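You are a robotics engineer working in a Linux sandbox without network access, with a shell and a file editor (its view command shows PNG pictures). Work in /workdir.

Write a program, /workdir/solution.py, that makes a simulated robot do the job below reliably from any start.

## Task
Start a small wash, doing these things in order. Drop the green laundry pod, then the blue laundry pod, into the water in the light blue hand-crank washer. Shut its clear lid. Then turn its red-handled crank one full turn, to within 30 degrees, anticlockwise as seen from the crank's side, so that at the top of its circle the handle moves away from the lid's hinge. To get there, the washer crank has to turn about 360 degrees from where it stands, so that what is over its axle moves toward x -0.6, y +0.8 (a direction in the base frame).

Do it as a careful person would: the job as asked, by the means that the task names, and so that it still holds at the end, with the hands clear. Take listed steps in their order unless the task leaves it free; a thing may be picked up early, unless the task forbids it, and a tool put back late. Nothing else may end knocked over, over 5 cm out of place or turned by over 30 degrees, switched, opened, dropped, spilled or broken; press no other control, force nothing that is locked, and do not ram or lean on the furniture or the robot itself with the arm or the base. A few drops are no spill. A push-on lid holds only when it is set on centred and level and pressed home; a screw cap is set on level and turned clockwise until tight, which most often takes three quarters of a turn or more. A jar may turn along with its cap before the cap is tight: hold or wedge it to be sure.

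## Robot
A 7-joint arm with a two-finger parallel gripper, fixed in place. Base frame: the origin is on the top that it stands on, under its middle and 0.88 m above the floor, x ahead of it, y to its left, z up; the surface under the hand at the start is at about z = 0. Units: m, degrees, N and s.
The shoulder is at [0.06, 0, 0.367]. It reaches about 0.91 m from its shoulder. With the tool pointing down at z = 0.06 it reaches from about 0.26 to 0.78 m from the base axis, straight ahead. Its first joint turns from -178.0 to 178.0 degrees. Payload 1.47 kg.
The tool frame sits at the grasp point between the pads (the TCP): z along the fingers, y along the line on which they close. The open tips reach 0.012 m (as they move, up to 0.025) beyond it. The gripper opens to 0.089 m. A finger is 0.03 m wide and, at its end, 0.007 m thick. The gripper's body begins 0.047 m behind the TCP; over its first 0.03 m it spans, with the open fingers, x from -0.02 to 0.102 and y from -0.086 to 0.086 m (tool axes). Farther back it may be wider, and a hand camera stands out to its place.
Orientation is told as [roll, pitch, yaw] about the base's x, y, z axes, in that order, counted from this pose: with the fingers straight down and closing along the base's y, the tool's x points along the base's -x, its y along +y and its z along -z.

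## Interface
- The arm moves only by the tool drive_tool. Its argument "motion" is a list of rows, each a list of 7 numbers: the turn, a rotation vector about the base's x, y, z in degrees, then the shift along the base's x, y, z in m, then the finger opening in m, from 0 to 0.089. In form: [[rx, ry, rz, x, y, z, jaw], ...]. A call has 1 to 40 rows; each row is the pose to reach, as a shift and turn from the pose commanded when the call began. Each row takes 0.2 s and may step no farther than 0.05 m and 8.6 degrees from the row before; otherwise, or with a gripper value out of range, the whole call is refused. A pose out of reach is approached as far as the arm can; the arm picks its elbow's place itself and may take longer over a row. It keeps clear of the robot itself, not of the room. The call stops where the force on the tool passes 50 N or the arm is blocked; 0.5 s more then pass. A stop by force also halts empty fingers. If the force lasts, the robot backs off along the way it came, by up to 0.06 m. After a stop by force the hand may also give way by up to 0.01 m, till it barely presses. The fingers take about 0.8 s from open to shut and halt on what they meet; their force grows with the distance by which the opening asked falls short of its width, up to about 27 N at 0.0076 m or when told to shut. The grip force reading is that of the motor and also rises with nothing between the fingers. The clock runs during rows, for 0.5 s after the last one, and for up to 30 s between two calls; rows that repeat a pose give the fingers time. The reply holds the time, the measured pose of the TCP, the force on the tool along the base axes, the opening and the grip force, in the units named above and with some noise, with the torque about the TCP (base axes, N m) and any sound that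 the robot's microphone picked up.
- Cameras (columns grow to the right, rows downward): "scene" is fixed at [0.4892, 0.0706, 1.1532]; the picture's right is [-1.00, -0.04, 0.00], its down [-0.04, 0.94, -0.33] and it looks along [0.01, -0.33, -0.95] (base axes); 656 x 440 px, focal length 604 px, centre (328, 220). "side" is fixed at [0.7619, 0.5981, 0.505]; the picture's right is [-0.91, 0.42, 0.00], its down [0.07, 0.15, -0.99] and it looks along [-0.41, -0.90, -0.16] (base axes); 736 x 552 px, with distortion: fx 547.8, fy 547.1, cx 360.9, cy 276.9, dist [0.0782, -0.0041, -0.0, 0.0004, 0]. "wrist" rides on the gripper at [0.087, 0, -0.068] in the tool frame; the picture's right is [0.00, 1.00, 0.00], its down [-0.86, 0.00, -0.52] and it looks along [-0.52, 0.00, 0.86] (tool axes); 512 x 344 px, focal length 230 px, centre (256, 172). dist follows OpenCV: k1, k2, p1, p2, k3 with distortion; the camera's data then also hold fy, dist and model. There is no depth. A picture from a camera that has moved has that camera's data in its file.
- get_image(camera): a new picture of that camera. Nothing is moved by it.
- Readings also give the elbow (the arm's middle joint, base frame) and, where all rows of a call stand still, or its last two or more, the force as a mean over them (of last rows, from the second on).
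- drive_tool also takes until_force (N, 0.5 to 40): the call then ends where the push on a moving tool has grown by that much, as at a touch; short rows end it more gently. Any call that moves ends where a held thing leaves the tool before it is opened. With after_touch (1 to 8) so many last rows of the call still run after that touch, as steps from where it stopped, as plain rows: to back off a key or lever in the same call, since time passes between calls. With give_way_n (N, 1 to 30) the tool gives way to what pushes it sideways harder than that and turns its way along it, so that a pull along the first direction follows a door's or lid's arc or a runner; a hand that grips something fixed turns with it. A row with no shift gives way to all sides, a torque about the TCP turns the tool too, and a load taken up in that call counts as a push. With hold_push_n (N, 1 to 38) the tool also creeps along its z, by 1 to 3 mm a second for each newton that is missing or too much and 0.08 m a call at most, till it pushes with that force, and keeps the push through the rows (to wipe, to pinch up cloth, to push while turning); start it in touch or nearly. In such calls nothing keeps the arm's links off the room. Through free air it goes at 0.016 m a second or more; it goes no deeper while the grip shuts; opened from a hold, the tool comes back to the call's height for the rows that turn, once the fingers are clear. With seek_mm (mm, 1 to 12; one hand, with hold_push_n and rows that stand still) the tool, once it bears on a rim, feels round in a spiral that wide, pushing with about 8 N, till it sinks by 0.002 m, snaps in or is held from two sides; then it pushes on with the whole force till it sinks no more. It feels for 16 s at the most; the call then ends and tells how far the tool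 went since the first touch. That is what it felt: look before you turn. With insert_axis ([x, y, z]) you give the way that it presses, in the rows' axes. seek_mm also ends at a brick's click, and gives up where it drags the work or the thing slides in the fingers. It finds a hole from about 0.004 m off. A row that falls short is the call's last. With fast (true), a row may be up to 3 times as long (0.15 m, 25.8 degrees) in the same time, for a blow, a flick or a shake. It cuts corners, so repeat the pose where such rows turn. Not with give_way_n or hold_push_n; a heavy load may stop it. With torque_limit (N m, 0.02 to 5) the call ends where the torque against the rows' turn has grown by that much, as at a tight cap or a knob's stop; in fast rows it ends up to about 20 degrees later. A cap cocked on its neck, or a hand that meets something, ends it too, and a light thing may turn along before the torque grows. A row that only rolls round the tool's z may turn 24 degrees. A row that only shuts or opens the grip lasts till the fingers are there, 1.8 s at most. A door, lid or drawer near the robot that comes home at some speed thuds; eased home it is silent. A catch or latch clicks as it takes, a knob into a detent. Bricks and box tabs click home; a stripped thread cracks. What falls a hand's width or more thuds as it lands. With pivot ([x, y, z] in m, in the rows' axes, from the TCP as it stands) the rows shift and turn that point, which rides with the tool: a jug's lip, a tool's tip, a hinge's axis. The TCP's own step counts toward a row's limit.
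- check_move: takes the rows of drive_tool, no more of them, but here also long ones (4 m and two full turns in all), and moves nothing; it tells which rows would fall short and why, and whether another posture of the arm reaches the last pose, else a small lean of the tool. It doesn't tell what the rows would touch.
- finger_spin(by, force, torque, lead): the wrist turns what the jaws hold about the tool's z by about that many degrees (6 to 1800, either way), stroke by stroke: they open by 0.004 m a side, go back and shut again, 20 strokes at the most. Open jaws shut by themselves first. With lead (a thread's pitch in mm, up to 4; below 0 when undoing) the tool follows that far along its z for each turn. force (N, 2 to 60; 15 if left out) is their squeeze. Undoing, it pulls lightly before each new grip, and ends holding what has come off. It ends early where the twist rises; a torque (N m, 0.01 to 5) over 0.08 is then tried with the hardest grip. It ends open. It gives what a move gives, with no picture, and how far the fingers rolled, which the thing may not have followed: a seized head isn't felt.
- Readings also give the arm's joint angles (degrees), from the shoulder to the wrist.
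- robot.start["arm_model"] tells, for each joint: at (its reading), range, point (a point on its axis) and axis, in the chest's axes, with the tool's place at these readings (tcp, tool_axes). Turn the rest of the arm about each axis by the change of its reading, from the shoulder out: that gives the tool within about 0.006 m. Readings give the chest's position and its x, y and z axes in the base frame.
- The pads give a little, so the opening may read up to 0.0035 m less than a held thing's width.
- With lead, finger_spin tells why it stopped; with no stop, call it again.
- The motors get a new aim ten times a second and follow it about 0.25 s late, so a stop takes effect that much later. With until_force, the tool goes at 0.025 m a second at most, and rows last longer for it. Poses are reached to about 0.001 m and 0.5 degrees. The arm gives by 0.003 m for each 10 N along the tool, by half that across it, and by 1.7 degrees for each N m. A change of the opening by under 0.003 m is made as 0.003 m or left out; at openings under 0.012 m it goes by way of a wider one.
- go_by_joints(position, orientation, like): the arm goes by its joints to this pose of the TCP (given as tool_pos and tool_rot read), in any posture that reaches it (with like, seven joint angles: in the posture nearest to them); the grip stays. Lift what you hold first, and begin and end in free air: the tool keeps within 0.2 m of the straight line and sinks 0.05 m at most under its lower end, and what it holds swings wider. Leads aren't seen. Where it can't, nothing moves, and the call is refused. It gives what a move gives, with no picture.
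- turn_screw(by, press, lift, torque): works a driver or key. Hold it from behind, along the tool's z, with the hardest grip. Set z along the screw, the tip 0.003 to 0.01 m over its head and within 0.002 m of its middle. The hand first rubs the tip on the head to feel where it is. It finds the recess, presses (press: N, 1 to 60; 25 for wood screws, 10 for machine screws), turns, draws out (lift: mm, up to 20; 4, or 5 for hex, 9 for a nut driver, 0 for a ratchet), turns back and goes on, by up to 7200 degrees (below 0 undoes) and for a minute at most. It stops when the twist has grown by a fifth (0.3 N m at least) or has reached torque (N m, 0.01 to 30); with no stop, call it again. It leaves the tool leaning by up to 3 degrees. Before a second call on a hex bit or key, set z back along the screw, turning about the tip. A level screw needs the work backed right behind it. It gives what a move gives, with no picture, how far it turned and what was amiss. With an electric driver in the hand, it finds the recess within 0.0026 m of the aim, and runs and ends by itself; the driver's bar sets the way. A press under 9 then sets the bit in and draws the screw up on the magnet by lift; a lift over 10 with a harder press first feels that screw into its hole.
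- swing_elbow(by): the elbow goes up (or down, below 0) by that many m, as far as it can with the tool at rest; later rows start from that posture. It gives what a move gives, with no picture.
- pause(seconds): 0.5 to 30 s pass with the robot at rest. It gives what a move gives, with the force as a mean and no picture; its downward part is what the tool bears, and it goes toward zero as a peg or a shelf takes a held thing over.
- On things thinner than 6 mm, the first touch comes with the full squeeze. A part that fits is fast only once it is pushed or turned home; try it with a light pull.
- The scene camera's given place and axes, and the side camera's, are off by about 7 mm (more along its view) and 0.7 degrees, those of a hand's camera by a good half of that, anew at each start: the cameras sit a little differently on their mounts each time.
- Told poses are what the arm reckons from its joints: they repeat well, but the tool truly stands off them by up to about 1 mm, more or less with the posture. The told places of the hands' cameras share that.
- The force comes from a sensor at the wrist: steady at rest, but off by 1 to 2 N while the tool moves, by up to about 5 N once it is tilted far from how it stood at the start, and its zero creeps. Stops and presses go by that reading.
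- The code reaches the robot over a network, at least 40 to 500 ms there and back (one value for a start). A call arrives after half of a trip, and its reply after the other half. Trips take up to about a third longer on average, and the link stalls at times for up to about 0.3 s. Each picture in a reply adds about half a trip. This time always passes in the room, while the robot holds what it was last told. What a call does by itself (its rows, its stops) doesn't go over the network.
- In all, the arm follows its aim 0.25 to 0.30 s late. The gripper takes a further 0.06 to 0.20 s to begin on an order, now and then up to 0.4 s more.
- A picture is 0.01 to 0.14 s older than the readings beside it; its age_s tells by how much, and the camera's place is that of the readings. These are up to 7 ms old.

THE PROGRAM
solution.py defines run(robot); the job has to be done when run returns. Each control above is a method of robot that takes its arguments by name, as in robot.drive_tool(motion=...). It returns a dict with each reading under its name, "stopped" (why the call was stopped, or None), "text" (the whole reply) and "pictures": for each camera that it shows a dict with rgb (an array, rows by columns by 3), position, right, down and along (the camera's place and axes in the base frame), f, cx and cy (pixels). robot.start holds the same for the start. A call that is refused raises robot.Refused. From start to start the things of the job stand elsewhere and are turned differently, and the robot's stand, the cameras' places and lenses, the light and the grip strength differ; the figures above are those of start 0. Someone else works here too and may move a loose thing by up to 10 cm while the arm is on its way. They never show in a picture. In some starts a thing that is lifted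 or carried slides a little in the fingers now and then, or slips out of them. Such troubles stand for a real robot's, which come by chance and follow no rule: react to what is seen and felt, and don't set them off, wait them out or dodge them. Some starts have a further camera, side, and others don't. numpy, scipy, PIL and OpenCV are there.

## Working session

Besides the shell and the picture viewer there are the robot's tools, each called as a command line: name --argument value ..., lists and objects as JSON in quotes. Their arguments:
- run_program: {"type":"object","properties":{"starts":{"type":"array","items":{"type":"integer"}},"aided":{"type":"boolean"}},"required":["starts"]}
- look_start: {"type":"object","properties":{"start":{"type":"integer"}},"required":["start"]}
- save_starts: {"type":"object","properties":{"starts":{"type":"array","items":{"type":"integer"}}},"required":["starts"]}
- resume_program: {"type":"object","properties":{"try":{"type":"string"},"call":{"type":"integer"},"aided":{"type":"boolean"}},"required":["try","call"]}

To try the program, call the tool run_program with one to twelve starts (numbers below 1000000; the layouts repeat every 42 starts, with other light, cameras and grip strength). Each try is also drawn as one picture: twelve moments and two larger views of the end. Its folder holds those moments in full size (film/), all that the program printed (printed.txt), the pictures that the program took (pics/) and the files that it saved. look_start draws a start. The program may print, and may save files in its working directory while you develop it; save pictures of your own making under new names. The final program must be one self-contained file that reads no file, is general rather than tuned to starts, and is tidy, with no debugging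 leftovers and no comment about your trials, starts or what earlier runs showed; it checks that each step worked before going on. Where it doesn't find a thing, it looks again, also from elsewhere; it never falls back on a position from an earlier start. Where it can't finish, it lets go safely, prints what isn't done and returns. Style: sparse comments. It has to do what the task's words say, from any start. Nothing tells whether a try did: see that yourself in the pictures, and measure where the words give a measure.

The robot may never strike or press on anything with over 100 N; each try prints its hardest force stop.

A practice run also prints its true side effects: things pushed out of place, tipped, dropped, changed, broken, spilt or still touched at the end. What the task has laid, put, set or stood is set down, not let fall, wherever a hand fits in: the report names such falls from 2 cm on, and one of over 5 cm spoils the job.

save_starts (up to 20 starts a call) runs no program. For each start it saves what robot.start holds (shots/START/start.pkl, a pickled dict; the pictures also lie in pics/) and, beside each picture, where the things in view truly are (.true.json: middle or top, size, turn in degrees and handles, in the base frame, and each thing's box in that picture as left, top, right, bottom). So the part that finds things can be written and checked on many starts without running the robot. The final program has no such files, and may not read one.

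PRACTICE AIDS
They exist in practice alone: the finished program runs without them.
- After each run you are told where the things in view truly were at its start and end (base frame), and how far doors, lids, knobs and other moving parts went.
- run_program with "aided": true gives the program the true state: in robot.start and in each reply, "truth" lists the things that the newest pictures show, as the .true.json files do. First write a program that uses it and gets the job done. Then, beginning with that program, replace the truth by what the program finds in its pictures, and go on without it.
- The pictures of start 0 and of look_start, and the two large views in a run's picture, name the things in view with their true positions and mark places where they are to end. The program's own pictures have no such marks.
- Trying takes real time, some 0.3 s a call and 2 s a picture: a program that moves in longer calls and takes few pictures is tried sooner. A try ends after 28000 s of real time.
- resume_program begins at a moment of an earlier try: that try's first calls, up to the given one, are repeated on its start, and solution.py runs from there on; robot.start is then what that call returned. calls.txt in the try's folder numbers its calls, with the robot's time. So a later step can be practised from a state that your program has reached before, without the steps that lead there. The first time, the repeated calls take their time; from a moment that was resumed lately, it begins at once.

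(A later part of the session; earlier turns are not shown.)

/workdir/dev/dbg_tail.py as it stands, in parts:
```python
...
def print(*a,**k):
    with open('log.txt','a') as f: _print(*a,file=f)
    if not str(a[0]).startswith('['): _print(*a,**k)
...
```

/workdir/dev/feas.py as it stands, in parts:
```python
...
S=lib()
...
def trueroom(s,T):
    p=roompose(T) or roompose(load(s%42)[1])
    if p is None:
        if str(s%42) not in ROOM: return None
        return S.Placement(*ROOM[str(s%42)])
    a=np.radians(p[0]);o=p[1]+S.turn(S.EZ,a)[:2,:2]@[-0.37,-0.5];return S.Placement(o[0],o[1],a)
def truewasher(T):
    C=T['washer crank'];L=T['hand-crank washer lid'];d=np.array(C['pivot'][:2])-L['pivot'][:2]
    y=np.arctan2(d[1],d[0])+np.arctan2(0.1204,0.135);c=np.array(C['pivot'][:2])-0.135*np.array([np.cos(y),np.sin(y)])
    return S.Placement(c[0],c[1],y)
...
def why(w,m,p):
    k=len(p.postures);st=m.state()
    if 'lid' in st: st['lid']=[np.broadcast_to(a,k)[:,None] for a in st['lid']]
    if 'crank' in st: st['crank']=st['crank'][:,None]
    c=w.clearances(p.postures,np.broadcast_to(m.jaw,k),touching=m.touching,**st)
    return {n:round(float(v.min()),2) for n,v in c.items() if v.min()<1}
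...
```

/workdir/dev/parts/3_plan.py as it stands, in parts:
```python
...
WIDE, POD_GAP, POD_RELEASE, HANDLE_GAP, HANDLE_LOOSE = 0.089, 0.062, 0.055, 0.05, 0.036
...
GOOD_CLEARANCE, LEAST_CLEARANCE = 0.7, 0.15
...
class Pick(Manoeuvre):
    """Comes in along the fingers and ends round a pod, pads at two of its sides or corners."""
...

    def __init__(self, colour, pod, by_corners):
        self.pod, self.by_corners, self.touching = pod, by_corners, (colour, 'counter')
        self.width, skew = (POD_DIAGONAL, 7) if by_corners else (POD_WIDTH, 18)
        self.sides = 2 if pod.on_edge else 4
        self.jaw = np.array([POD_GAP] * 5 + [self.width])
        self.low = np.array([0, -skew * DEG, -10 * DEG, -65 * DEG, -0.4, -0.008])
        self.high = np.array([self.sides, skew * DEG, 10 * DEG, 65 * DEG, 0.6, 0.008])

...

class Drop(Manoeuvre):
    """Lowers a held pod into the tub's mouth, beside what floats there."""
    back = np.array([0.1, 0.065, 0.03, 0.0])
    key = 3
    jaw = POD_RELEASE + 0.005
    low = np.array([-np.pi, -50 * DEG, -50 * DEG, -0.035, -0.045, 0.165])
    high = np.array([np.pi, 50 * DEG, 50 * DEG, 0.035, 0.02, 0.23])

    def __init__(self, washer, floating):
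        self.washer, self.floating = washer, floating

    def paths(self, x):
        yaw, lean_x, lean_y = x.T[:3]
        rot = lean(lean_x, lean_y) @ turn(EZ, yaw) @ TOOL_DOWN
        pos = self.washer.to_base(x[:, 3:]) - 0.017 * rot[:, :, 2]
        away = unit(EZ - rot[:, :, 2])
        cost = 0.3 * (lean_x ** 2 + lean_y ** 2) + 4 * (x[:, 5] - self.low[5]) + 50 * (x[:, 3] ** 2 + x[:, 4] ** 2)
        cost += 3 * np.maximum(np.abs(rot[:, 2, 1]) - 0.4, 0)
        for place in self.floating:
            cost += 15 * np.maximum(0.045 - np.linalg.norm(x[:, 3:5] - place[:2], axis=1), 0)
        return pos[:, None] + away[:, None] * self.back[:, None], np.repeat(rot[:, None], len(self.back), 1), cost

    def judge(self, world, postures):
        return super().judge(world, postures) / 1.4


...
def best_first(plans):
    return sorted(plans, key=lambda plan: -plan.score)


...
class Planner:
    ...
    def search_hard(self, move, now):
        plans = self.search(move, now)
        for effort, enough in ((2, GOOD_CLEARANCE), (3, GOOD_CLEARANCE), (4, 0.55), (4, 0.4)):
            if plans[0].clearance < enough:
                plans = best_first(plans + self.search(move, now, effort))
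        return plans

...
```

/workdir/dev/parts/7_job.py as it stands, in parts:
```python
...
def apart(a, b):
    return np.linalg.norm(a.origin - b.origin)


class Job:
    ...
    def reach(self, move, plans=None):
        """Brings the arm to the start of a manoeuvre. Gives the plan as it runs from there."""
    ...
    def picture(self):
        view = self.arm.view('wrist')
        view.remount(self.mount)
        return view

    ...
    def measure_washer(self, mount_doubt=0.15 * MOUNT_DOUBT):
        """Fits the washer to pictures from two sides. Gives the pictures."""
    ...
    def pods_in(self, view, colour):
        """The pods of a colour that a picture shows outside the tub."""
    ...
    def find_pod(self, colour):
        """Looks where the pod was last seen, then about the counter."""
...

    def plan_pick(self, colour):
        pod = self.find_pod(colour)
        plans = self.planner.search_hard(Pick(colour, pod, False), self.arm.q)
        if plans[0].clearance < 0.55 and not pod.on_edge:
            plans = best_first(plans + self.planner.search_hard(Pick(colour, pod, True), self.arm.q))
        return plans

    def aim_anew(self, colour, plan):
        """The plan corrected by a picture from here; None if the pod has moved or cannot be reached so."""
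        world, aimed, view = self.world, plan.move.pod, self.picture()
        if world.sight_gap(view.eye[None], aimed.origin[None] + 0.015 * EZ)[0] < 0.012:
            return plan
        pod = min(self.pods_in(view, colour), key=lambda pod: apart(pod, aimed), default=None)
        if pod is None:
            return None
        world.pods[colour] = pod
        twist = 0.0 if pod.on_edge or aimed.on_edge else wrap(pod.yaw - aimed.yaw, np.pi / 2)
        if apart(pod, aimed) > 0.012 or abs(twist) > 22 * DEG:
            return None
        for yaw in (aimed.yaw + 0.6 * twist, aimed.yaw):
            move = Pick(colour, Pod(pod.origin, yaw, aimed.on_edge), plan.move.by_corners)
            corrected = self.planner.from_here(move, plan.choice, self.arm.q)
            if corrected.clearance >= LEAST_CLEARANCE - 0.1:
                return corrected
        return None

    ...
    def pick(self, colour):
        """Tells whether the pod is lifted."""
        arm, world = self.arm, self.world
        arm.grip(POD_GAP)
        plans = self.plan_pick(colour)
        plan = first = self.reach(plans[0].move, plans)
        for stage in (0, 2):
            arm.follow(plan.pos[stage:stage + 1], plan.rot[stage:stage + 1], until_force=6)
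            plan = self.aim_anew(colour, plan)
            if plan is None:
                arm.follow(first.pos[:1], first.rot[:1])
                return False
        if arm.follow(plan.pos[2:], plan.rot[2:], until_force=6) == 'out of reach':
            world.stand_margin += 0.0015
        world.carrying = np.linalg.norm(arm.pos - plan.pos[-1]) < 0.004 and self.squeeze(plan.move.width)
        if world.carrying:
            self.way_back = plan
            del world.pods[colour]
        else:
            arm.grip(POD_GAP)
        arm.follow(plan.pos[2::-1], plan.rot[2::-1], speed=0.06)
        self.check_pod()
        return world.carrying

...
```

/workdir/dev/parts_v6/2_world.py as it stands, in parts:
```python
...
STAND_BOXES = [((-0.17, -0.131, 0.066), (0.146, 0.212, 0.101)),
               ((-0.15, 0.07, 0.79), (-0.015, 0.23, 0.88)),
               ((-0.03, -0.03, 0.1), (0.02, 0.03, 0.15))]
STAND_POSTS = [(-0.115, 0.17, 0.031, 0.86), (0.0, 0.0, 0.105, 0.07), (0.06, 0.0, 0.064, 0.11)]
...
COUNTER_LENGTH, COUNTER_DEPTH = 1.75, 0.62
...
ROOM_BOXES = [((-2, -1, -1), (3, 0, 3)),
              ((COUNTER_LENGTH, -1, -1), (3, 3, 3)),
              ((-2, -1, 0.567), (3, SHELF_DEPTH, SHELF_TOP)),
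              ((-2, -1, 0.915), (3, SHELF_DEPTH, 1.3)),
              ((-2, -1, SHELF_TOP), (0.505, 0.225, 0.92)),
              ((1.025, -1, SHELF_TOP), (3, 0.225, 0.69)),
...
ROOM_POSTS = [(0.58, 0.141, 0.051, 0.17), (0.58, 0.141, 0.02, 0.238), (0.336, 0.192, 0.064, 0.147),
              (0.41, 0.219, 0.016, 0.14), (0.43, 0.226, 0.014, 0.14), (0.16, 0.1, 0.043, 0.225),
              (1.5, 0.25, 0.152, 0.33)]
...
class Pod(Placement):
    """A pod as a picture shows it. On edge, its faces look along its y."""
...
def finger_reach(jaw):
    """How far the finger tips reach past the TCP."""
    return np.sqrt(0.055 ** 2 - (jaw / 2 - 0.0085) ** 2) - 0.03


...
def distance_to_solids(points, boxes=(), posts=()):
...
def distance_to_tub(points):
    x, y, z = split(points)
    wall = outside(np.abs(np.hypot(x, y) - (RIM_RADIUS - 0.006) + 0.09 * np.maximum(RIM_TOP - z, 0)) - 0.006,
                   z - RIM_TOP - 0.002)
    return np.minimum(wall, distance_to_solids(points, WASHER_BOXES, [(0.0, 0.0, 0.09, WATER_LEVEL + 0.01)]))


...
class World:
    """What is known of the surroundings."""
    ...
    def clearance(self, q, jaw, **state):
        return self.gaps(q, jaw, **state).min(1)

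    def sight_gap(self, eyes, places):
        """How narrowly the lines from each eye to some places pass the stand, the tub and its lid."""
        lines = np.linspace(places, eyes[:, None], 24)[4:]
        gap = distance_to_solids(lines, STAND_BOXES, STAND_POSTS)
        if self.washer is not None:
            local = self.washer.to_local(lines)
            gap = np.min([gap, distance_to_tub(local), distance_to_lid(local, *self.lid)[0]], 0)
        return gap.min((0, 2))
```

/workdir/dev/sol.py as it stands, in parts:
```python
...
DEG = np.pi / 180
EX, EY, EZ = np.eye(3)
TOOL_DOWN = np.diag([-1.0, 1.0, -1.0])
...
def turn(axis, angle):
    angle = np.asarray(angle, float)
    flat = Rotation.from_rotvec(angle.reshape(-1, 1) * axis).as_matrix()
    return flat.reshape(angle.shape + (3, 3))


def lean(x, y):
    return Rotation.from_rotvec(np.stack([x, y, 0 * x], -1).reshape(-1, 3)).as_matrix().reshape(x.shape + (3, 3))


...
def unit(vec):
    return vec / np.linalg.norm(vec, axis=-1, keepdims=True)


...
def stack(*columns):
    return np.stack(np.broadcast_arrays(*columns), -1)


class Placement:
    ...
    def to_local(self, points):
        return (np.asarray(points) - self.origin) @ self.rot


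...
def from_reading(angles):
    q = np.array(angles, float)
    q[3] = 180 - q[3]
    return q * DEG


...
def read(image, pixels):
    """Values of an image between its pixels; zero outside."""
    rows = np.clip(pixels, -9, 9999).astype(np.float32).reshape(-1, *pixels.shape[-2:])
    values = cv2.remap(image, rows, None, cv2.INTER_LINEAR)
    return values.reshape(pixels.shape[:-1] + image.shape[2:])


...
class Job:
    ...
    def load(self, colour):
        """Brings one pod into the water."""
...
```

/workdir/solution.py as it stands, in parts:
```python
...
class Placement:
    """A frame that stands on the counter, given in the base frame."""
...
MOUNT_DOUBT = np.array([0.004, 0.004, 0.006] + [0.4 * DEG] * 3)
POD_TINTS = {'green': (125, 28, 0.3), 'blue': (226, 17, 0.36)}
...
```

```bash
cd /workdir/dev; cp -r parts parts_v7
python3 - <<'E'
p='parts/2_world.py';s=open(p).read()
s=s.replace('''    def sight_gap(self, eyes, places):
''','''    def space_around(self, places, colour):
        """How far a pod would lie from everything else and from the counter's open edges."""
        over = places + 0.07 * EZ
        x, y, _ = self.room.to_local(places).T
        others = [np.linalg.norm(places - pod.origin, axis=1) for name, pod in self.pods.items() if name != colour]
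        return np.min([distance_to_solids(over, STAND_BOXES, STAND_POSTS), distance_to_tub(self.washer.to_local(over)),
                       distance_to_solids(self.room.to_local(over), ROOM_BOXES, ROOM_POSTS),
                       x, COUNTER_DEPTH - y, *others], 0)

    def sight_gap(self, eyes, places):
''')
open(p,'w').write(s)
p='parts/3_plan.py';s=open(p).read()
s=s.replace('''class Drop(Manoeuvre):
''','''class Shove(Manoeuvre):
    """Sets the shut finger tips down behind a pod and slides it toward more space."""
    back = np.array([0.07, 0.035, 0.0, 0.0, 0.0, 0.035, 0.07])
    shares = np.array([0.0, 0.0, 0.0, 0.5, 1.0, 0.9, 0.9])
    key = 2
    jaw = 0.0
    low = np.array([-np.pi, -60 * DEG, -60 * DEG, -np.pi, 0.03, 0.03])
    high = np.array([np.pi, 60 * DEG, 60 * DEG, np.pi, 0.07, 0.08])

    def __init__(self, world, colour):
        self.world, self.colour, self.touching = world, colour, (colour, 'counter')
        self.place = world.pods[colour].origin

    def goal(self, x):
        return self.place + x[..., 5:] * stack(np.cos(x[..., 3]), np.sin(x[..., 3]), 0)

    def paths(self, x):
        yaw, lean_x, lean_y, _, behind, length = x.T
        rot = lean(lean_x, lean_y) @ turn(EZ, yaw) @ TOOL_DOWN
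        along = (length + behind - 0.025)[:, None] * self.shares - behind[:, None]
        tip = self.place + along[..., None] * unit(self.goal(x) - self.place)[:, None]
        tip[..., 2] = 0.004 + np.abs(rot[:, 2:, :2]) @ [0.015, 0.007]
        pos = tip - (finger_reach(0.0) + self.back)[:, None] * rot[:, None, :, 2]
        space = np.minimum(self.world.space_around(self.goal(x), self.colour), 0.12)
        cost = 0.2 * (lean_x ** 2 + lean_y ** 2) - 20 * space
        return pos, np.repeat(rot[:, None], len(self.back), 1), cost

    def judge(self, world, postures):
        landing = world.clearance(postures[:, self.key], self.jaw, touching=('counter',))
        return np.minimum(super().judge(world, postures), landing)


class Drop(Manoeuvre):
''')
open(p,'w').write(s)
E
cat > t_sweep.py <<'E'
from feas import *
from multiprocessing import Pool
def world(L):
    d,T=load(L);w=S.World();w.room=trueroom(L,T);w.washer=truewasher(T);w.washer_doubt=0.002
    return w,S.from_reading(d['joint angles']),T
def pickable(P,w,q):
    pod=w.pods['green'];c=P.search_hard(S.Pick('green',pod,False),q)[0].clearance
    return c
def job(a):
    L,g,edge,yaw,b=a;w,q,T=world(L);P=S.Planner(w)
    w.pods={'green':S.Pod(g,yaw*S.DEG,edge),'blue':S.Pod(b,0)};out=f'L{L} {g} pick {pickable(P,w,q):.2f}'
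    m=S.Shove(w,'green');p=P.search_hard(m,q)[0];goal=m.goal(p.choice)
    sp=w.space_around(np.array([m.place,goal]),'green')
    out+=f' shove {p.clearance:.2f} {why(w,m,p)} {p.choice.round(2)} space {sp.round(3)} -> {goal[:2].round(3)}'
    w.pods['green']=S.Pod(goal,yaw*S.DEG);return out+f' pick {pickable(P,w,q):.2f}'
J=[(21,[0.169,0.091],True,44,[0.197,0.064]),(37,[-0.037,-0.213],False,20,[0.22,-0.002]),(37,[-0.037,-0.213],True,60,[0.22,-0.002]),(37,[0.12,-0.08],False,10,[0.22,-0.002]),(0,[0.2,-0.285],False,30,[0.4,-0.002]),(21,[0.27,0.0],False,30,[0.197,0.064])]
with Pool(2) as P:
    for o in P.imap(job,J): print(o,flush=True)
E
OMP_NUM_THREADS=1 OPENBLAS_NUM_THREADS=1 python3 t_sweep.py; grep -n "pods green\|reach\|slip" ../runs/064_start1045/log.txt | tail -12 | cut -c1-150; tail -5 ../runs/064_start1045/calls.txt
```

```text
L21 [0.169, 0.091] pick -0.28 shove -0.01 {'counter': -0.01, 'room': 0.0, 'green': 0.09, 'blue': 0.06, 'washer': 0.58, 'handle': 0.01} [ 1.34 -0.77  0.99 -1.49  0.06  0.03] space [0.023 0.025] -> [0.171 0.061] pick 0.32
L37 [-0.037, -0.213] pick -0.32 shove 0.57 {'counter': 0.7, 'stand': 0.57, 'room': 0.57, 'green': 0.64} [ 2.28 -0.15  0.98 -3.14  0.04  0.03] space [0.042 0.033] -> [-0.067 -0.213] pick -0.11
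L37 [-0.037, -0.213] pick -0.29 shove 0.08 {'stand': 0.08, 'room': 0.09, 'green': 0.08} [ 0.23 -0.14  1.05  2.22  0.03  0.03] space [0.042 0.058] -> [-0.055 -0.189] pick 0.02
L37 [0.12, -0.08] pick 0.80 shove 0.79 {'counter': 0.99, 'stand': 0.8, 'green': 0.79} [-0.23  0.6   0.95 -1.87  0.06  0.03] space [-0.004 -0.004] -> [ 0.111 -0.109] pick 0.86
L0 [0.2, -0.285] pick 0.49 shove 0.78 {'room': 0.78} [ 3.14 -0.74  0.42  2.96  0.04  0.06] space [0.024 0.062] -> [ 0.136 -0.274] pick 0.68
L21 [0.27, 0.0] pick 0.54 shove 0.70 {'counter': 0.79, 'stand': 0.76, 'room': 0.7} [-1.52 -0.66 -0.41 -2.09  0.04  0.03] space [0.039 0.06 ] -> [ 0.254 -0.027] pick 0.78
31:[ 147  61] reach Look 1.51 [-112,-18,-20,162,7,49,149] 
32:[ 147  61]   pods green [('(-0.0184 -0.1968 -7.0)', 1.0, True, '')]
33:[ 186 121] reach Pick 0.26 [-73,-14,-24,173,-44,35,0] 
34:[ 187 121]   pods green [('(-0.0174 -0.1957 0.0)', 1.0, True, '')]
36:[ 191 121]   pods green [('(-0.0175 -0.1951 -2.0)', 0.99, True, '')]
38:[ 209 122] reach Look 1.34 [-146,-21,20,163,21,50,144] 
39:[ 209 122]   pods green [('(-0.0182 -0.1965 -9.0)', 1.0, True, '')]
40:[ 248 178] reach Pick 0.25 [-81,-14,-15,173,-41,33,-1] 
41:[ 249 178]   pods green [('(-0.0174 -0.1949 -1.0)', 1.0, True, '')]
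42:[ 253 178]   pods green [('(-0.0163 -0.1950 -5.0)', 0.86, True, '')]
51:[ 278 179] reach Look 1.42 [-124,-28,28,163,6,54,147] 
52:[ 278 179]   pods green [('(-0.0357 -0.2126 4.0)', 1.0, True, '')]
90 271.3 s go_by_joints
91 273.8 s go_by_joints
92 276.2 s go_by_joints
93 278.1 s go_by_joints
94 278.6 s get_image
```

```bash
cd /workdir/dev; cp parts_v7/2_world.py parts_v7/3_plan.py parts/
python3 - <<'E'
p='parts/3_plan.py';s=open(p).read()
s=s.replace('''    def __init__(self, colour, pod, by_corners):
        self.pod, self.by_corners, self.touching = pod, by_corners, (colour, 'counter')
''','''    def __init__(self, colours, pod, by_corners):
        self.colours, self.pod, self.by_corners, self.touching = colours, pod, by_corners, (*colours, 'counter')
''')
open(p,'w').write(s)
p='parts/7_job.py';s=open(p).read()
old=s[s.index("    def plan_pick"):s.index("    def aim_anew")]
new='''    def plan_pick(self, colour):
        """By the sides if that can be, else by the corners, and last of all with the pads brushing the other pod."""
        pod = self.find_pod(colour)
        plans = self.planner.search_hard(Pick([colour], pod, False), self.arm.q)
        if plans[0].clearance < 0.55 and not pod.on_edge:
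            plans = best_first(plans + self.planner.search_hard(Pick([colour], pod, True), self.arm.q))
        if plans[0].clearance < LEAST_CLEARANCE and sum(apart(pod, near) < 0.08 for near in self.world.pods.values()) > 1:
            plans = self.planner.search_hard(Pick(POD_TINTS, pod, False), self.arm.q)
        return plans

'''
new=new.replace('''        if plans[0].clearance < LEAST_CLEARANCE and sum(apart(pod, near) < 0.08 for near in self.world.pods.values()) > 1:
''','''        crowded = any(0 < apart(pod, other) < 0.08 for other in self.world.pods.values())
        if plans[0].clearance < LEAST_CLEARANCE and crowded:
''')
s=s.replace(old,new).replace("move = Pick(colour, Pod(pod.origin","move = Pick(plan.move.colours, Pod(pod.origin")
open(p,'w').write(s)
E
cat > e21.py <<'E'


def run(robot):
    job = Job(robot); w = job.world
    w.room = Placement(0.5, -0.57, np.pi / 2); w.washer = Placement(0.1935, 0.4045, -55 * DEG); w.washer_doubt = 0.01
    w.pods = {'green': Pod([0.17, 0.09], 0.0, True), 'blue': Pod([0.195, 0.066], 139 * DEG)}
    job.fallen.add('green')
    job.measure_washer(MOUNT_DOUBT)
    try:
        for colour in ('green', 'blue'):
            job.load(colour); print('Done', colour)
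    except Trouble as t:
        print('Stopped', t)
E
python3 - <<'E'
from feas import *
d,T=load(21);w=truewasher(T);print(w.origin,w.yaw/S.DEG)
E
./build.sh; diff final_v7.py ../solution.py; ./build.sh dbg_tail.py e21.py
```

```text
[0.19242479 0.40448568 0.        ] -54.926190723466455
461,462c461,462
<     def __init__(self, colour, pod, by_corners):
<         self.pod, self.by_corners, self.touching = pod, by_corners, (colour, 'counter')
---
>     def __init__(self, colours, pod, by_corners):
>         self.colours, self.pod, self.by_corners, self.touching = colours, pod, by_corners, (*colours, 'counter')
1607a1608
>         """By the sides if that can be, else by the corners, and last of all with the pads brushing the other pod."""
1609c1610
<         plans = self.planner.search_hard(Pick(colour, pod, False), self.arm.q)
---
>         plans = self.planner.search_hard(Pick([colour], pod, False), self.arm.q)
1611c1612,1615
<             plans = best_first(plans + self.planner.search_hard(Pick(colour, pod, True), self.arm.q))
---
>             plans = best_first(plans + self.planner.search_hard(Pick([colour], pod, True), self.arm.q))
>         crowded = any(0 < apart(pod, other) < 0.08 for other in self.world.pods.values())
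>         if plans[0].clearance < LEAST_CLEARANCE and crowded:
>             plans = self.planner.search_hard(Pick(POD_TINTS, pod, False), self.arm.q)
1627c1631
<             move = Pick(colour, Pod(pod.origin, yaw, aimed.on_edge), plan.move.by_corners)
---
>             move = Pick(plan.move.colours, Pod(pod.origin, yaw, aimed.on_edge), plan.move.by_corners)
```

resume_program --try "076_start1155" --call 60

```text
start 1155: the program ran to its end; ended at 462 s after 156 calls; force stops 0; side effects: none; picture: runs/078_start1155/film.png
truly, at the start (base frame, m): laundry pod middle [-0.023, -0.164, 0.009], turned 41.0 degrees; hand-crank washer middle [0.202, 0.408, 0.109], turned -55.0 degrees; laundry pod middle [0.195, 0.066, 0.009], turned 139.0 degrees; hand-crank washer lid middle [0.267, 0.456, 0.333], turned to 74.7 degrees (shut 0.0, open 100.0); washer crank middle [0.286, 0.271, 0.201], turned to -0.0 degrees (shut 0.0, open 360.0); dryer sheet box middle [0.305, 0.522, 0.635], turned -89.0 degrees; colour sheet box middle [0.37, 0.522, 0.635], turned -88.0 degrees; bulb box middle [0.32, 0.231, 0.995], turned -83.0 degrees; bulb box middle [0.321, 0.317, 0.995], turned -81.0 degrees; floor cleaner bottle middle [0.309, -0.11, 0.709], turned -98.0 degrees; salt block middle [0.313, 0.664, 0.62], turned -87.0 degrees; toilet roll middle [0.343, 0.426, 0.989], turned -89.0 degrees; bulb box middle [0.404, 0.316, 0.995], turned -80.0 degrees; dryer sheet box middle [0.389, 0.659, 0.635], turned -86.0 degrees; floor cleaner bottle middle [0.382, -0.109, 0.709], turned -95.0 degrees
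truly, at the end (base frame, m): laundry pod middle [0.159, 0.373, 0.103], turned -35.0 degrees; hand-crank washer middle [0.202, 0.408, 0.109], turned -55.0 degrees; laundry pod middle [0.2, 0.413, 0.103], turned 43.0 degrees; hand-crank washer lid middle [0.266, 0.456, 0.333], turned to 74.5 degrees (shut 0.0, open 100.0); washer crank middle [0.286, 0.271, 0.201], turned to -0.0 degrees (shut 0.0, open 360.0); dryer sheet box middle [0.305, 0.522, 0.635], turned -89.0 degrees; colour sheet box middle [0.37, 0.522, 0.635], turned -88.0 degrees; detergent dispenser pump middle [0.342, 0.01, 0.22], slid to -0.0 (shut 0.0, open 0.014); salt block middle [0.313, 0.664, 0.62], turned -87.0 degrees; drip tub middle [0.3, 0.715, 0.014], turned 90.0 degrees; colour sheet box middle [0.436, 0.522, 0.635], turned -92.0 degrees
truly, parts that move: hand-crank washer lid turns from 0 (shut) to 100 (open) degrees: 74.7 at the start, 74.5 to 74.7 on the way, 74.5 at the end; washer crank turns from 0 (shut) to 360 (open) degrees: -0 at the start, -0 to 0.1 on the way, -0 at the end; detergent dispenser pump slides from 0 (shut) to 14 (open) mm: -0 at the start, -0 to -0 on the way, -0 at the end; right laundry drawer slides from 0 (shut) to 420 (open) mm: 0 at the start, 0 to 0 on the way, 0 at the end; top centre laundry drawer slides from 0 (shut) to 420 (open) mm: 0 at the start, 0 to 0 on the way, 0 at the end
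Done green
Done blue
```

```bash
cd /workdir; grep -v "  go \|  tool \|ODD" $(ls -d runs/*_start1155 | tail -1)/log.txt | cut -c1-170 | head -70
```

```text
[ 120   2] reach LookAtWasher 1.31 [50,-46,18,152,8,51,18] 
[ 120   2]   fit 1 (0.1915 0.4066 -54.9) c 0.3 [62 18  0] [0.91 1.   0.  ] True 
[ 127   3] reach LookAtWasher 1.42 [54,-25,20,129,-2,72,-152] 
[ 127   3]   fit 1 (0.1948 0.4025 -54.9) c 0.8 [70 18 11] [0.97 1.   1.  ] True 
[ 127   5]   fit 2 (0.1940 0.4043 -54.9) c 0.6 [132  36  11] [0.94 1.   1.  ] True [2.1 0.  2.3 0.  0.1 0.1]
[ 140   5] reach Look 1.55 [38,-23,40,164,4,56,111] 
[ 140   5]   pods green [('(0.1735 0.0870 44.0)', 0.99, True, '')]
[ 180  79] reach Pick 0.31 [105,42,-75,150,49,75,-10] 
[ 181  79]   pods green [('(0.1717 0.0829 38.0)', 0.46, True, 'E')]
[ 184  79]   pods green [('(0.1574 0.0897 70.0)', 0.39, True, 'E'), ('(0.1409 0.0897 10.0)', 0.39, True, '')]
[ 199  83] reach Look 1.36 [62,-15,8,165,-10,54,108] 
[ 199  83]   pods green [('(0.1738 0.0882 -42.0)', 0.94, True, '')]
[ 240 160] reach Pick 0.72 [111,41,-75,150,45,70,-40] 
[ 240 160]   pods green [('(0.1745 0.0904 80.0)', 0.53, True, 'E')]
[ 244 160]   pods green [('(0.1786 0.0927 70.0)', 0.4, True, 'E')]
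[ 246 160]    ! stopped in row 3: the force on the tool changed by as much as was asked; the commanded pose now lies on the row's line, as far along as the tool got [] F 
[ 264 163] reach Look 1.31 [25,-14,37,162,1,49,148] 
[ 264 164]   pods green [('(0.1722 0.0883 -43.0)', 1.0, True, '')]
[ 308 227] reach Pick 0.47 [107,43,-76,151,49,75,-10] 
[ 309 228]   pods green [('(0.1772 0.0898 60.0)', 0.48, True, 'E')]
[ 324 230] reach Look 1.33 [57,-11,16,164,-12,52,134] 
[ 324 230]   pods green [('(0.1723 0.0882 -45.0)', 1.0, True, '')]
[ 365 264] reach Pick 0.64 [107,63,-78,148,60,92,160] 
[ 366 265]   pods green [('(0.1711 0.0875 -45.0)', 1.0, True, '')]
[ 369 265]   pods green [('(0.1729 0.0877 -40.0)', 0.97, True, '')]
[ 373 265]   grip 0.0452 13.0 F [2.3, -0.1, 4.9] crank 1
[ 392 268] reach Drop 1.29 [88,-15,-1,137,-27,60,-109] 
[ 392 269]   fit 1 (0.1934 0.4038 -54.8) c 0.5 [61 18  0] [0.91 1.   0.  ] True 
[ 402 269]   tub green [ 0.006 -0.046  0.105]
Done green
[ 410 270] reach Look 1.32 [1,-22,31,168,15,50,-145] 
[ 410 270]   pods blue [('(0.1968 0.0600 -42.0)', 1.0, True, '')]
[ 426 273] reach Pick 0.80 [125,31,-80,157,31,55,-30] 
[ 427 273]   pods blue [('(0.1967 0.0629 -42.0)', 1.0, True, '')]
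[ 430 273]   pods blue [('(0.1984 0.0642 -44.0)', 0.94, True, '')]
[ 434 273]   grip 0.0321 10.5 F [1.8, -0.6, 2.9] crank 1
[ 452 276] reach Drop 1.30 [132,1,-46,123,-27,72,132] 
[ 452 276]   fit 1 (0.1946 0.4048 -55.1) c 0.7 [55  1  0] [0.98 0.5  0.  ] False 
[ 462 276]   tub blue [0.004 0.012 0.105]
Done blue
```

```bash
cd /workdir/dev; cp parts_v7/*.py parts/
python3 - <<'E'
p='parts/3_plan.py';s=open(p).read()
a="self.sides = 2 if pod.on_edge else 4";assert a in s
s=s.replace(a,"self.sides = 2 if pod.on_edge and not by_corners else 4")
open(p,'w').write(s)
p='parts/7_job.py';s=open(p).read()
a="        if plans[0].clearance < 0.55 and not pod.on_edge:\n";assert a in s
s=s.replace(a,"        if plans[0].clearance < (LEAST_CLEARANCE if pod.on_edge else 0.55):\n")
a="        plan = first = self.reach(plans[0].move, plans)\n";assert a in s
s=s.replace(a,"""        try:
            plan = first = self.reach(plans[0].move, plans)
        except Trouble:
            print(f'No way to grip the {colour} pod was found; looking again.')
            return False
""")
open(p,'w').write(s)
E
cat > e21.py <<'E'


def run(robot):
    job = Job(robot); w = job.world
    w.room = Placement(0.5, -0.57, np.pi / 2); w.washer = Placement(0.1935, 0.4045, -55 * DEG); w.washer_doubt = 0.003
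    w.pods = {'green': Pod([0.17, 0.09], 0.0, True), 'blue': Pod([0.195, 0.066], 139 * DEG)}
    job.fallen.add('green'); job.mount = np.array([2.1e-3, 0, 2.3e-3, 0, 0.1 * DEG, 0.1 * DEG])
    find, first = job.find_pod, [True]

    def find_pod(colour):
        if first and first.pop():
            w.pods[colour] = job.pods_in(job.picture(), colour)[0]
            return w.pods[colour]
        return find(colour)
    job.find_pod = find_pod
    job.arm.jaw = POD_GAP
    try:
        for colour in ('green', 'blue'):
            job.load(colour); print('Done', colour)
    except Trouble as t:
        print('Stopped', t)
E
./build.sh; diff final_v7.py ../solution.py; ./build.sh dbg_tail.py e21.py
```

```text
464c464
<         self.sides = 2 if pod.on_edge else 4
---
>         self.sides = 2 if pod.on_edge and not by_corners else 4
1610c1610
<         if plans[0].clearance < 0.55 and not pod.on_edge:
---
>         if plans[0].clearance < (LEAST_CLEARANCE if pod.on_edge else 0.55):
1648c1648,1652
<         plan = first = self.reach(plans[0].move, plans)
---
>         try:
>             plan = first = self.reach(plans[0].move, plans)
>         except Trouble:
>             print(f'No way to grip the {colour} pod was found; looking again.')
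>             return False
```

resume_program --try "076_start1155" --call 60

```text
start 1155: the program ran to its end; ended at 540 s after 183 calls; force stops 0; side effects: pod1 on the floor; picture: runs/079_start1155/film.png
truly, at the start (base frame, m): laundry pod middle [-0.023, -0.164, 0.009], turned 41.0 degrees; hand-crank washer middle [0.202, 0.408, 0.109], turned -55.0 degrees; laundry pod middle [0.195, 0.066, 0.009], turned 139.0 degrees; hand-crank washer lid middle [0.267, 0.456, 0.333], turned to 74.7 degrees (shut 0.0, open 100.0); washer crank middle [0.286, 0.271, 0.201], turned to -0.0 degrees (shut 0.0, open 360.0); dryer sheet box middle [0.305, 0.522, 0.635], turned -89.0 degrees; colour sheet box middle [0.37, 0.522, 0.635], turned -88.0 degrees; bulb box middle [0.32, 0.231, 0.995], turned -83.0 degrees; bulb box middle [0.321, 0.317, 0.995], turned -81.0 degrees; floor cleaner bottle middle [0.309, -0.11, 0.709], turned -98.0 degrees; salt block middle [0.313, 0.664, 0.62], turned -87.0 degrees; toilet roll middle [0.343, 0.426, 0.989], turned -89.0 degrees; bulb box middle [0.404, 0.316, 0.995], turned -80.0 degrees; dryer sheet box middle [0.389, 0.659, 0.635], turned -86.0 degrees; floor cleaner bottle middle [0.382, -0.109, 0.709], turned -95.0 degrees
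truly, at the end (base frame, m): hand-crank washer middle [0.202, 0.408, 0.109], turned -55.0 degrees; laundry pod middle [0.197, 0.063, 0.009], turned 139.0 degrees; hand-crank washer lid middle [0.267, 0.456, 0.333], turned to 74.7 degrees (shut 0.0, open 100.0); washer crank middle [0.286, 0.271, 0.201], turned to -0.0 degrees (shut 0.0, open 360.0); delicates wash bottle cap middle [0.399, -0.41, 0.212], turned -90.0 degrees; laundry jug middle [0.299, -0.21, 0.073], turned 110.0 degrees; delicates wash bottle middle [0.399, -0.41, 0.109], turned -90.0 degrees; detergent dispenser pump middle [0.342, 0.01, 0.22], slid to -0.0 (shut 0.0, open 0.014); scouring sponge middle [0.0, -0.4, 0.014]; soap box middle [0.304, -0.489, 0.619], turned -95.0 degrees; detergent dispenser middle [0.359, 0.01, 0.097], turned -90.0 degrees; toilet cleaner bottle middle [0.312, -0.296, 0.692], turned -99.0 degrees; soap box middle [0.355, -0.488, 0.619], turned -92.0 degrees; drain cleaner bottle middle [0.309, -0.204, 0.699], turned -91.0 degrees; toilet cleaner bottle middle [0.375, -0.292, 0.692], turned -90.0 degrees; limescale remover bottle middle [0.311, -0.388, 0.704], turned -92.0 degrees
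truly, parts that move: hand-crank washer lid turns from 0 (shut) to 100 (open) degrees: 74.7 at the start, 74.7 to 74.7 on the way, 74.7 at the end; washer crank turns from 0 (shut) to 360 (open) degrees: -0 at the start, -0 to -0 on the way, -0 at the end; detergent dispenser pump slides from 0 (shut) to 14 (open) mm: -0 at the start, -0 to -0 on the way, -0 at the end; right laundry drawer slides from 0 (shut) to 420 (open) mm: 0 at the start, 0 to 0 on the way, 0 at the end; top centre laundry drawer slides from 0 (shut) to 420 (open) mm: 0 at the start, 0 to 0 on the way, 0 at the end; spin dryer power switch turns from 0 (shut) to 12 (open) degrees: -0 at the start, -0 to -0 on the way, -0 at the end; spin dryer lid turns from 0 (shut) to 100 (open) degrees: -0 at the start, -0 to -0 on the way, -0 at the end; spin dryer drum turns from 0 (shut) to 360 (open) degrees: -0 at the start, -0 to -0 on the way, -0 at the end
The green pod slipped from the fingers.
Stopped the green pod was not found
```

```bash
cd /workdir; grep -v "  go \|  tool \|ODD" $(ls -d runs/*_start1155 | tail -1)/log.txt | cut -c1-150 | head -60
```

```text
[ 106   0]   pods green [('(0.1715 0.0890 46.0)', 0.93, True, 'E')]
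[ 155  45] reach Pick 0.47 [111,40,-79,154,49,72,-8] 
[ 156  45]   pods green [('(0.1772 0.0884 76.0)', 0.59, True, 'E')]
[ 169  47] reach Look 1.66 [85,-14,4,164,-23,61,128] 
[ 169  47]   pods green [('(0.1737 0.0864 42.0)', 1.0, True, '')]
[ 204  97]    ! out of reach [] F [5.0, -0.6, 3.7] pos [0.1423, 0.0763, 0.4636]
[ 204  97]   travel out of reach
[ 242 122] reach Pick 0.28 [106,41,-75,151,48,73,-9] 
[ 243 122]   pods green [('(0.1733 0.0836 40.0)', 0.45, True, 'E')]
[ 246 122]   pods green [('(0.1433 0.0891 11.0)', 0.54, True, ''), ('(0.1572 0.0896 -108.0)', 0.4, True, 'E')]
[ 270 126] reach Look 1.33 [48,-16,12,163,-6,56,113] 
[ 270 126]   pods green [('(0.1740 0.0853 -47.0)', 0.67, True, '')]
[ 311 177] reach Pick 0.28 [106,39,-76,152,47,72,-8] 
[ 312 177]   pods green [('(0.1776 0.0895 66.0)', 0.54, True, 'E')]
[ 330 179] reach Look 1.28 [89,-11,-5,163,-21,57,120] 
[ 330 179]   pods green [('(0.1738 0.0854 42.0)', 1.0, True, '')]
[ 396 236] reach Pick 0.38 [-38,66,70,137,131,-64,87] 
[ 397 236]   pods green [('(0.1733 0.0871 -43.0)', 1.0, True, '')]
[ 404 236]   grip 0.0448 12.7 F [2.0, -0.4, 3.9] crank 0
[ 406 241]   travel no way
[ 406 246]   travel no way
[ 406 252]   travel no way
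[ 406 257]   travel no way
[ 406 262]   travel no way
[ 406 267]   travel no way
[ 450 273]    ! the held thing left the tool; the commanded pose is now the measured one ['heard: thud'] F [1.1, 0.2, 0.1] pos [-0.0599, 0.6176, 0.490
[ 450 273]   travel the held thing left the tool; the commanded pose is now the measured one
The green pod slipped from the fingers.
[ 451 273]    ! None ['heard: thud'] F [1.1, 0.4, 0.2] pos [-0.0603, 0.618, 0.4908]
[ 451 273]   pods green []
[ 460 273] reach Look 1.72 [79,45,46,108,94,-41,-89] 
[ 460 273]   pods green []
[ 466 274] reach Look 1.46 [89,38,8,76,6,69,-116] 
[ 466 274]   pods green []
[ 466 274]   pods green []
[ 469 275] reach Look 1.40 [93,34,-10,76,18,82,-99] 
[ 469 275]   pods green []
[ 472 275] reach Look 1.72 [96,41,-4,65,6,64,-19] 
[ 472 275]   pods green []
[ 477 276] reach Look 1.72 [96,8,-5,113,9,81,-151] 
[ 477 276]   pods green []
[ 485 277] reach Look 1.72 [97,15,-3,115,-43,56,80] 
[ 485 277]   pods green []
[ 490 277] reach Look 1.48 [97,42,-19,74,-11,52,60] 
[ 490 277]   pods green []
[ 502 278] reach Look 1.31 [27,-31,-16,169,47,44,-73] 
[ 502 278]   pods green []
[ 510 279] reach Look 1.47 [45,-48,24,157,-5,70,66] 
[ 510 279]   pods green []
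[ 524 281] reach Look 1.39 [-93,-42,17,160,32,80,-80] 
[ 524 281]   pods green [('(-0.0070 -0.3668 -6.0)', 0.53, False, 'E')]
[ 529 282] reach Look 1.72 [-104,-3,6,162,-17,14,44] 
[ 529 282]   pods green []
[ 533 282] reach Look 1.72 [-84,-22,0,145,-15,70,136] 
[ 533 282]   pods green []
[ 540 283] reach Look 1.32 [-64,-26,-8,151,21,53,-66] 
[ 540 283]   pods green []
Stopped the green pod was not found
```

```bash
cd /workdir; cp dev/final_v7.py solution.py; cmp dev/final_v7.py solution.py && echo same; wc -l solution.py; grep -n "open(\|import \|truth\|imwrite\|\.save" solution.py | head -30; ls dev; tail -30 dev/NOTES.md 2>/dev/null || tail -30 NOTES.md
```

```text
same
1868 solution.py
2:import itertools
4:import cv2
5:import numpy as np
6:from scipy.optimize import least_squares
7:from scipy.spatial.transform import Rotation
a.png
an.py
an2.py
anom.sh
b_tr.py
bg1.png
bg2.png
build.sh
carve.py
carve2.py
col.py
common.py
dbg.py
dbg_tail.py
dims.py
dims2.py
e1.py
e10.py
e11.py
e12.py
e13.py
e14.py
e15.py
e16.py
e17.py
e18.py
e19.py
e2.py
e20.py
e21.py
e3.py
e4.py
e5.py
e6.py
e7.py
e8.py
e9.py
explib.py
f5.py
f6.py
f7.py
f8.py
feas.py
feas2.py
feas3.py
feas4.py
final_v4.py
final_v5.py
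final_v6.py
final_v7.py
gen1.py
jug.py
kin.py
lm.py
m_scene0.png
m_scene1.png
m_scene2.png
m_scene3.png
m_side.png
masks.pkl
mast.py
model0.py
mont.py
null.py
null2.py
o.txt
o1.txt
o2.py
o2.txt
o_short.txt
ortho.py
ov.py
parts
parts_v1
parts_v2
parts_v3
parts_v4
parts_v5_before
parts_v6
parts_v7
rooms.json
rooms_new.json
rv.py
shelf.py
sol.py
summ.py
t_1155.py
t_21.py
t_35.py
t_35b.py
t_499.py
t_all.py
t_blk.py
t_carry.py
t_close.py
t_draw.py
t_edge.py
t_edge2.py
t_g2.py
t_guide.py
t_link.py
t_pick.py
t_pk.py
t_pk2.py
t_pod.py
t_pol.py
t_room.py
t_room2.py
t_roomlog.py
t_seg.py
t_short.py
t_sponge.py
t_start.py
t_sweep.py
t_tub.py
t_wash.py
v1113.png
v1155.png
v_pod.py
v_room.py
v_room2.py
v_room3.py
wov.py
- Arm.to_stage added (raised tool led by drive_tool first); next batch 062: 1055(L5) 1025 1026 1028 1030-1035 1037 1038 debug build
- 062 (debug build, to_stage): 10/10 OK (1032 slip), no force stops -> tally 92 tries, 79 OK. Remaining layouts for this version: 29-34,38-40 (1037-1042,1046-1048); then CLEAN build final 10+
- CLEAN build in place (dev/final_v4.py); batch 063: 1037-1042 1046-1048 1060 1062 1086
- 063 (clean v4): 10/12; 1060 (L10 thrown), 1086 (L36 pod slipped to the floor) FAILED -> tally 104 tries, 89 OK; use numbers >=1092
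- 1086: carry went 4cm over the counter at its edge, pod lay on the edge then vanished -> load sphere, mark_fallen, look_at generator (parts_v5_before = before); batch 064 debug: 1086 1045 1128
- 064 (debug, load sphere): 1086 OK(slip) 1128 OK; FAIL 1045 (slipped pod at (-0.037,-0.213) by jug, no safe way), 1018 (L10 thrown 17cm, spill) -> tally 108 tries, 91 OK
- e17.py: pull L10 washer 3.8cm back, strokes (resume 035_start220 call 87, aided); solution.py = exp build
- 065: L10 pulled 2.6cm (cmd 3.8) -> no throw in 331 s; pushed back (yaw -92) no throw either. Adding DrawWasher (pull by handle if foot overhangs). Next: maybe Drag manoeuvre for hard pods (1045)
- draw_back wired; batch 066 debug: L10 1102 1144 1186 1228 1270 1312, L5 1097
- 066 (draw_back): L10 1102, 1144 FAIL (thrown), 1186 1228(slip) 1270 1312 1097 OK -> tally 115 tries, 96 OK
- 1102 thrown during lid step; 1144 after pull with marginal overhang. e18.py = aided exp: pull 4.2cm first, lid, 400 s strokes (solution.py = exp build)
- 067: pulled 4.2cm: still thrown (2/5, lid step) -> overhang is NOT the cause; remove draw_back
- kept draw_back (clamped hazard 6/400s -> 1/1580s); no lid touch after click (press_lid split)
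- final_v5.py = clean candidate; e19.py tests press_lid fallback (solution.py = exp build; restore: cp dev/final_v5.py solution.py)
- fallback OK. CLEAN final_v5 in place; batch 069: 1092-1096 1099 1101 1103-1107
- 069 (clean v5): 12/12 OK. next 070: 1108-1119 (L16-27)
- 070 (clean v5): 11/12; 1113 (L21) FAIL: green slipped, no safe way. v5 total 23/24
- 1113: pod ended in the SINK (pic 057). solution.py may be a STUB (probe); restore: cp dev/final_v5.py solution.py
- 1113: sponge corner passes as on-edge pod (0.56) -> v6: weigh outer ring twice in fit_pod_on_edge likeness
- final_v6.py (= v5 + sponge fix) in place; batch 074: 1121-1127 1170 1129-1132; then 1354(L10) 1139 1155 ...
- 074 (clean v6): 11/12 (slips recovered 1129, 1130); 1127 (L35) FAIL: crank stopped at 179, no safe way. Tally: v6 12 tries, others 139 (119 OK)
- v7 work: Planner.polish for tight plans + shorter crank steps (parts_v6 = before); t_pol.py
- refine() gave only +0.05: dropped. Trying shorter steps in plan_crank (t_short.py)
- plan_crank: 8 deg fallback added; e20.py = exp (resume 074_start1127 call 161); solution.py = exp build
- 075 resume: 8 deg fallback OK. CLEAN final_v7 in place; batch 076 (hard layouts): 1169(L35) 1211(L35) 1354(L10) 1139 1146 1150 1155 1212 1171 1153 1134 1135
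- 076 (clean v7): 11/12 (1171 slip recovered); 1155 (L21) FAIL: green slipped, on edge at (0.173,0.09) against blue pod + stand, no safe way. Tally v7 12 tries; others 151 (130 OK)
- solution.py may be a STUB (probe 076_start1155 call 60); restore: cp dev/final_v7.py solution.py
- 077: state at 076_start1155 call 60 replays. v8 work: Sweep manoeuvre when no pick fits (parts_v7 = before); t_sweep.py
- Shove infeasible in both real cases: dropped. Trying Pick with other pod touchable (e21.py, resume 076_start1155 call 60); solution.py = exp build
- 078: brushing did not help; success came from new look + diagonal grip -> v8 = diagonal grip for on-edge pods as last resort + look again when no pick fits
```

```bash
cd /workdir; grep -n "#" solution.py | head -100; python -m pyflakes solution.py 2>&1 | head
```

```text
59:# ---------------------------------------------------------------- kinematics
134:# ---------------------------------------------------------------- shapes and clearance
140:# Link (-1 is the base, 7 the tool), two ends, radius, number of spheres.
182:# The robot's own stand, in the base frame. Boxes are two corners, posts are x, y, radius, top.
188:# The workplace in its own frame: x along the wall from the sink, y out from the wall.
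211:# The washer in its own frame: x along the crank's axle, y toward the lid's hinge.
380:# ---------------------------------------------------------------- planning
873:# ---------------------------------------------------------------- pictures
948:# ---------------------------------------------------------------- finding the workplace
950:# Hue, its spread, least saturation, and the box in the workplace's frame that shows that colour.
1071:# ---------------------------------------------------------------- finding the washer and the pods
1291:# ---------------------------------------------------------------- moving
1411:# ---------------------------------------------------------------- the job
1435:    # -- getting about
1483:    # -- finding things
1600:    # -- the pods
1719:    # -- the lid
1754:    # -- the crank
python3.13: No module named pyflakes
```

```bash
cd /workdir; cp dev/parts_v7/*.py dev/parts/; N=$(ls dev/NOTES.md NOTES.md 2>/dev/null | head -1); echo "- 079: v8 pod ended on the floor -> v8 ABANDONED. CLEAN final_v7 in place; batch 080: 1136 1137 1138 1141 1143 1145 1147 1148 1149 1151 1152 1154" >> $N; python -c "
for s in [1136,1137,1138,1141,1143,1145,1147,1148,1149,1151,1152,1154]: print(s, s%42, end=' | ')"; ls; cat dev/summ.py
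```

```text
1136 2 | 1137 3 | 1138 4 | 1141 7 | 1143 9 | 1145 11 | 1147 13 | 1148 14 | 1149 15 | 1151 17 | 1152 18 | 1154 20 | NOTES.md
dev
pics
runs
shots
solution.py
start0
from common import *
for s in starts():
    d,T=load(s)
    L=T['hand-crank washer lid'];C=T['washer crank'];W=T['hand-crank washer']
    a=np.array(C['axis']);c=np.array(C['pivot'])-a*0.135
    sh=[o for o in T['others'] if o['name']=='dryer sheet box']
    print(s,'c',c[:2].round(2),'r %.2f'%np.hypot(*c[:2]),'yaw',W['yaw'],'rel %d'%((W['yaw']-np.degrees(np.arctan2(c[1],c[0]))+180)%360-180),'lid',L['now'],'cr',C['now'],[ (p['centre'][:2],round(float(np.hypot(*p['centre'][:2])),2)) for p in T['pods']],len(d['pictures']),[(o['centre'],o['yaw']) for o in sh[:1]])
```

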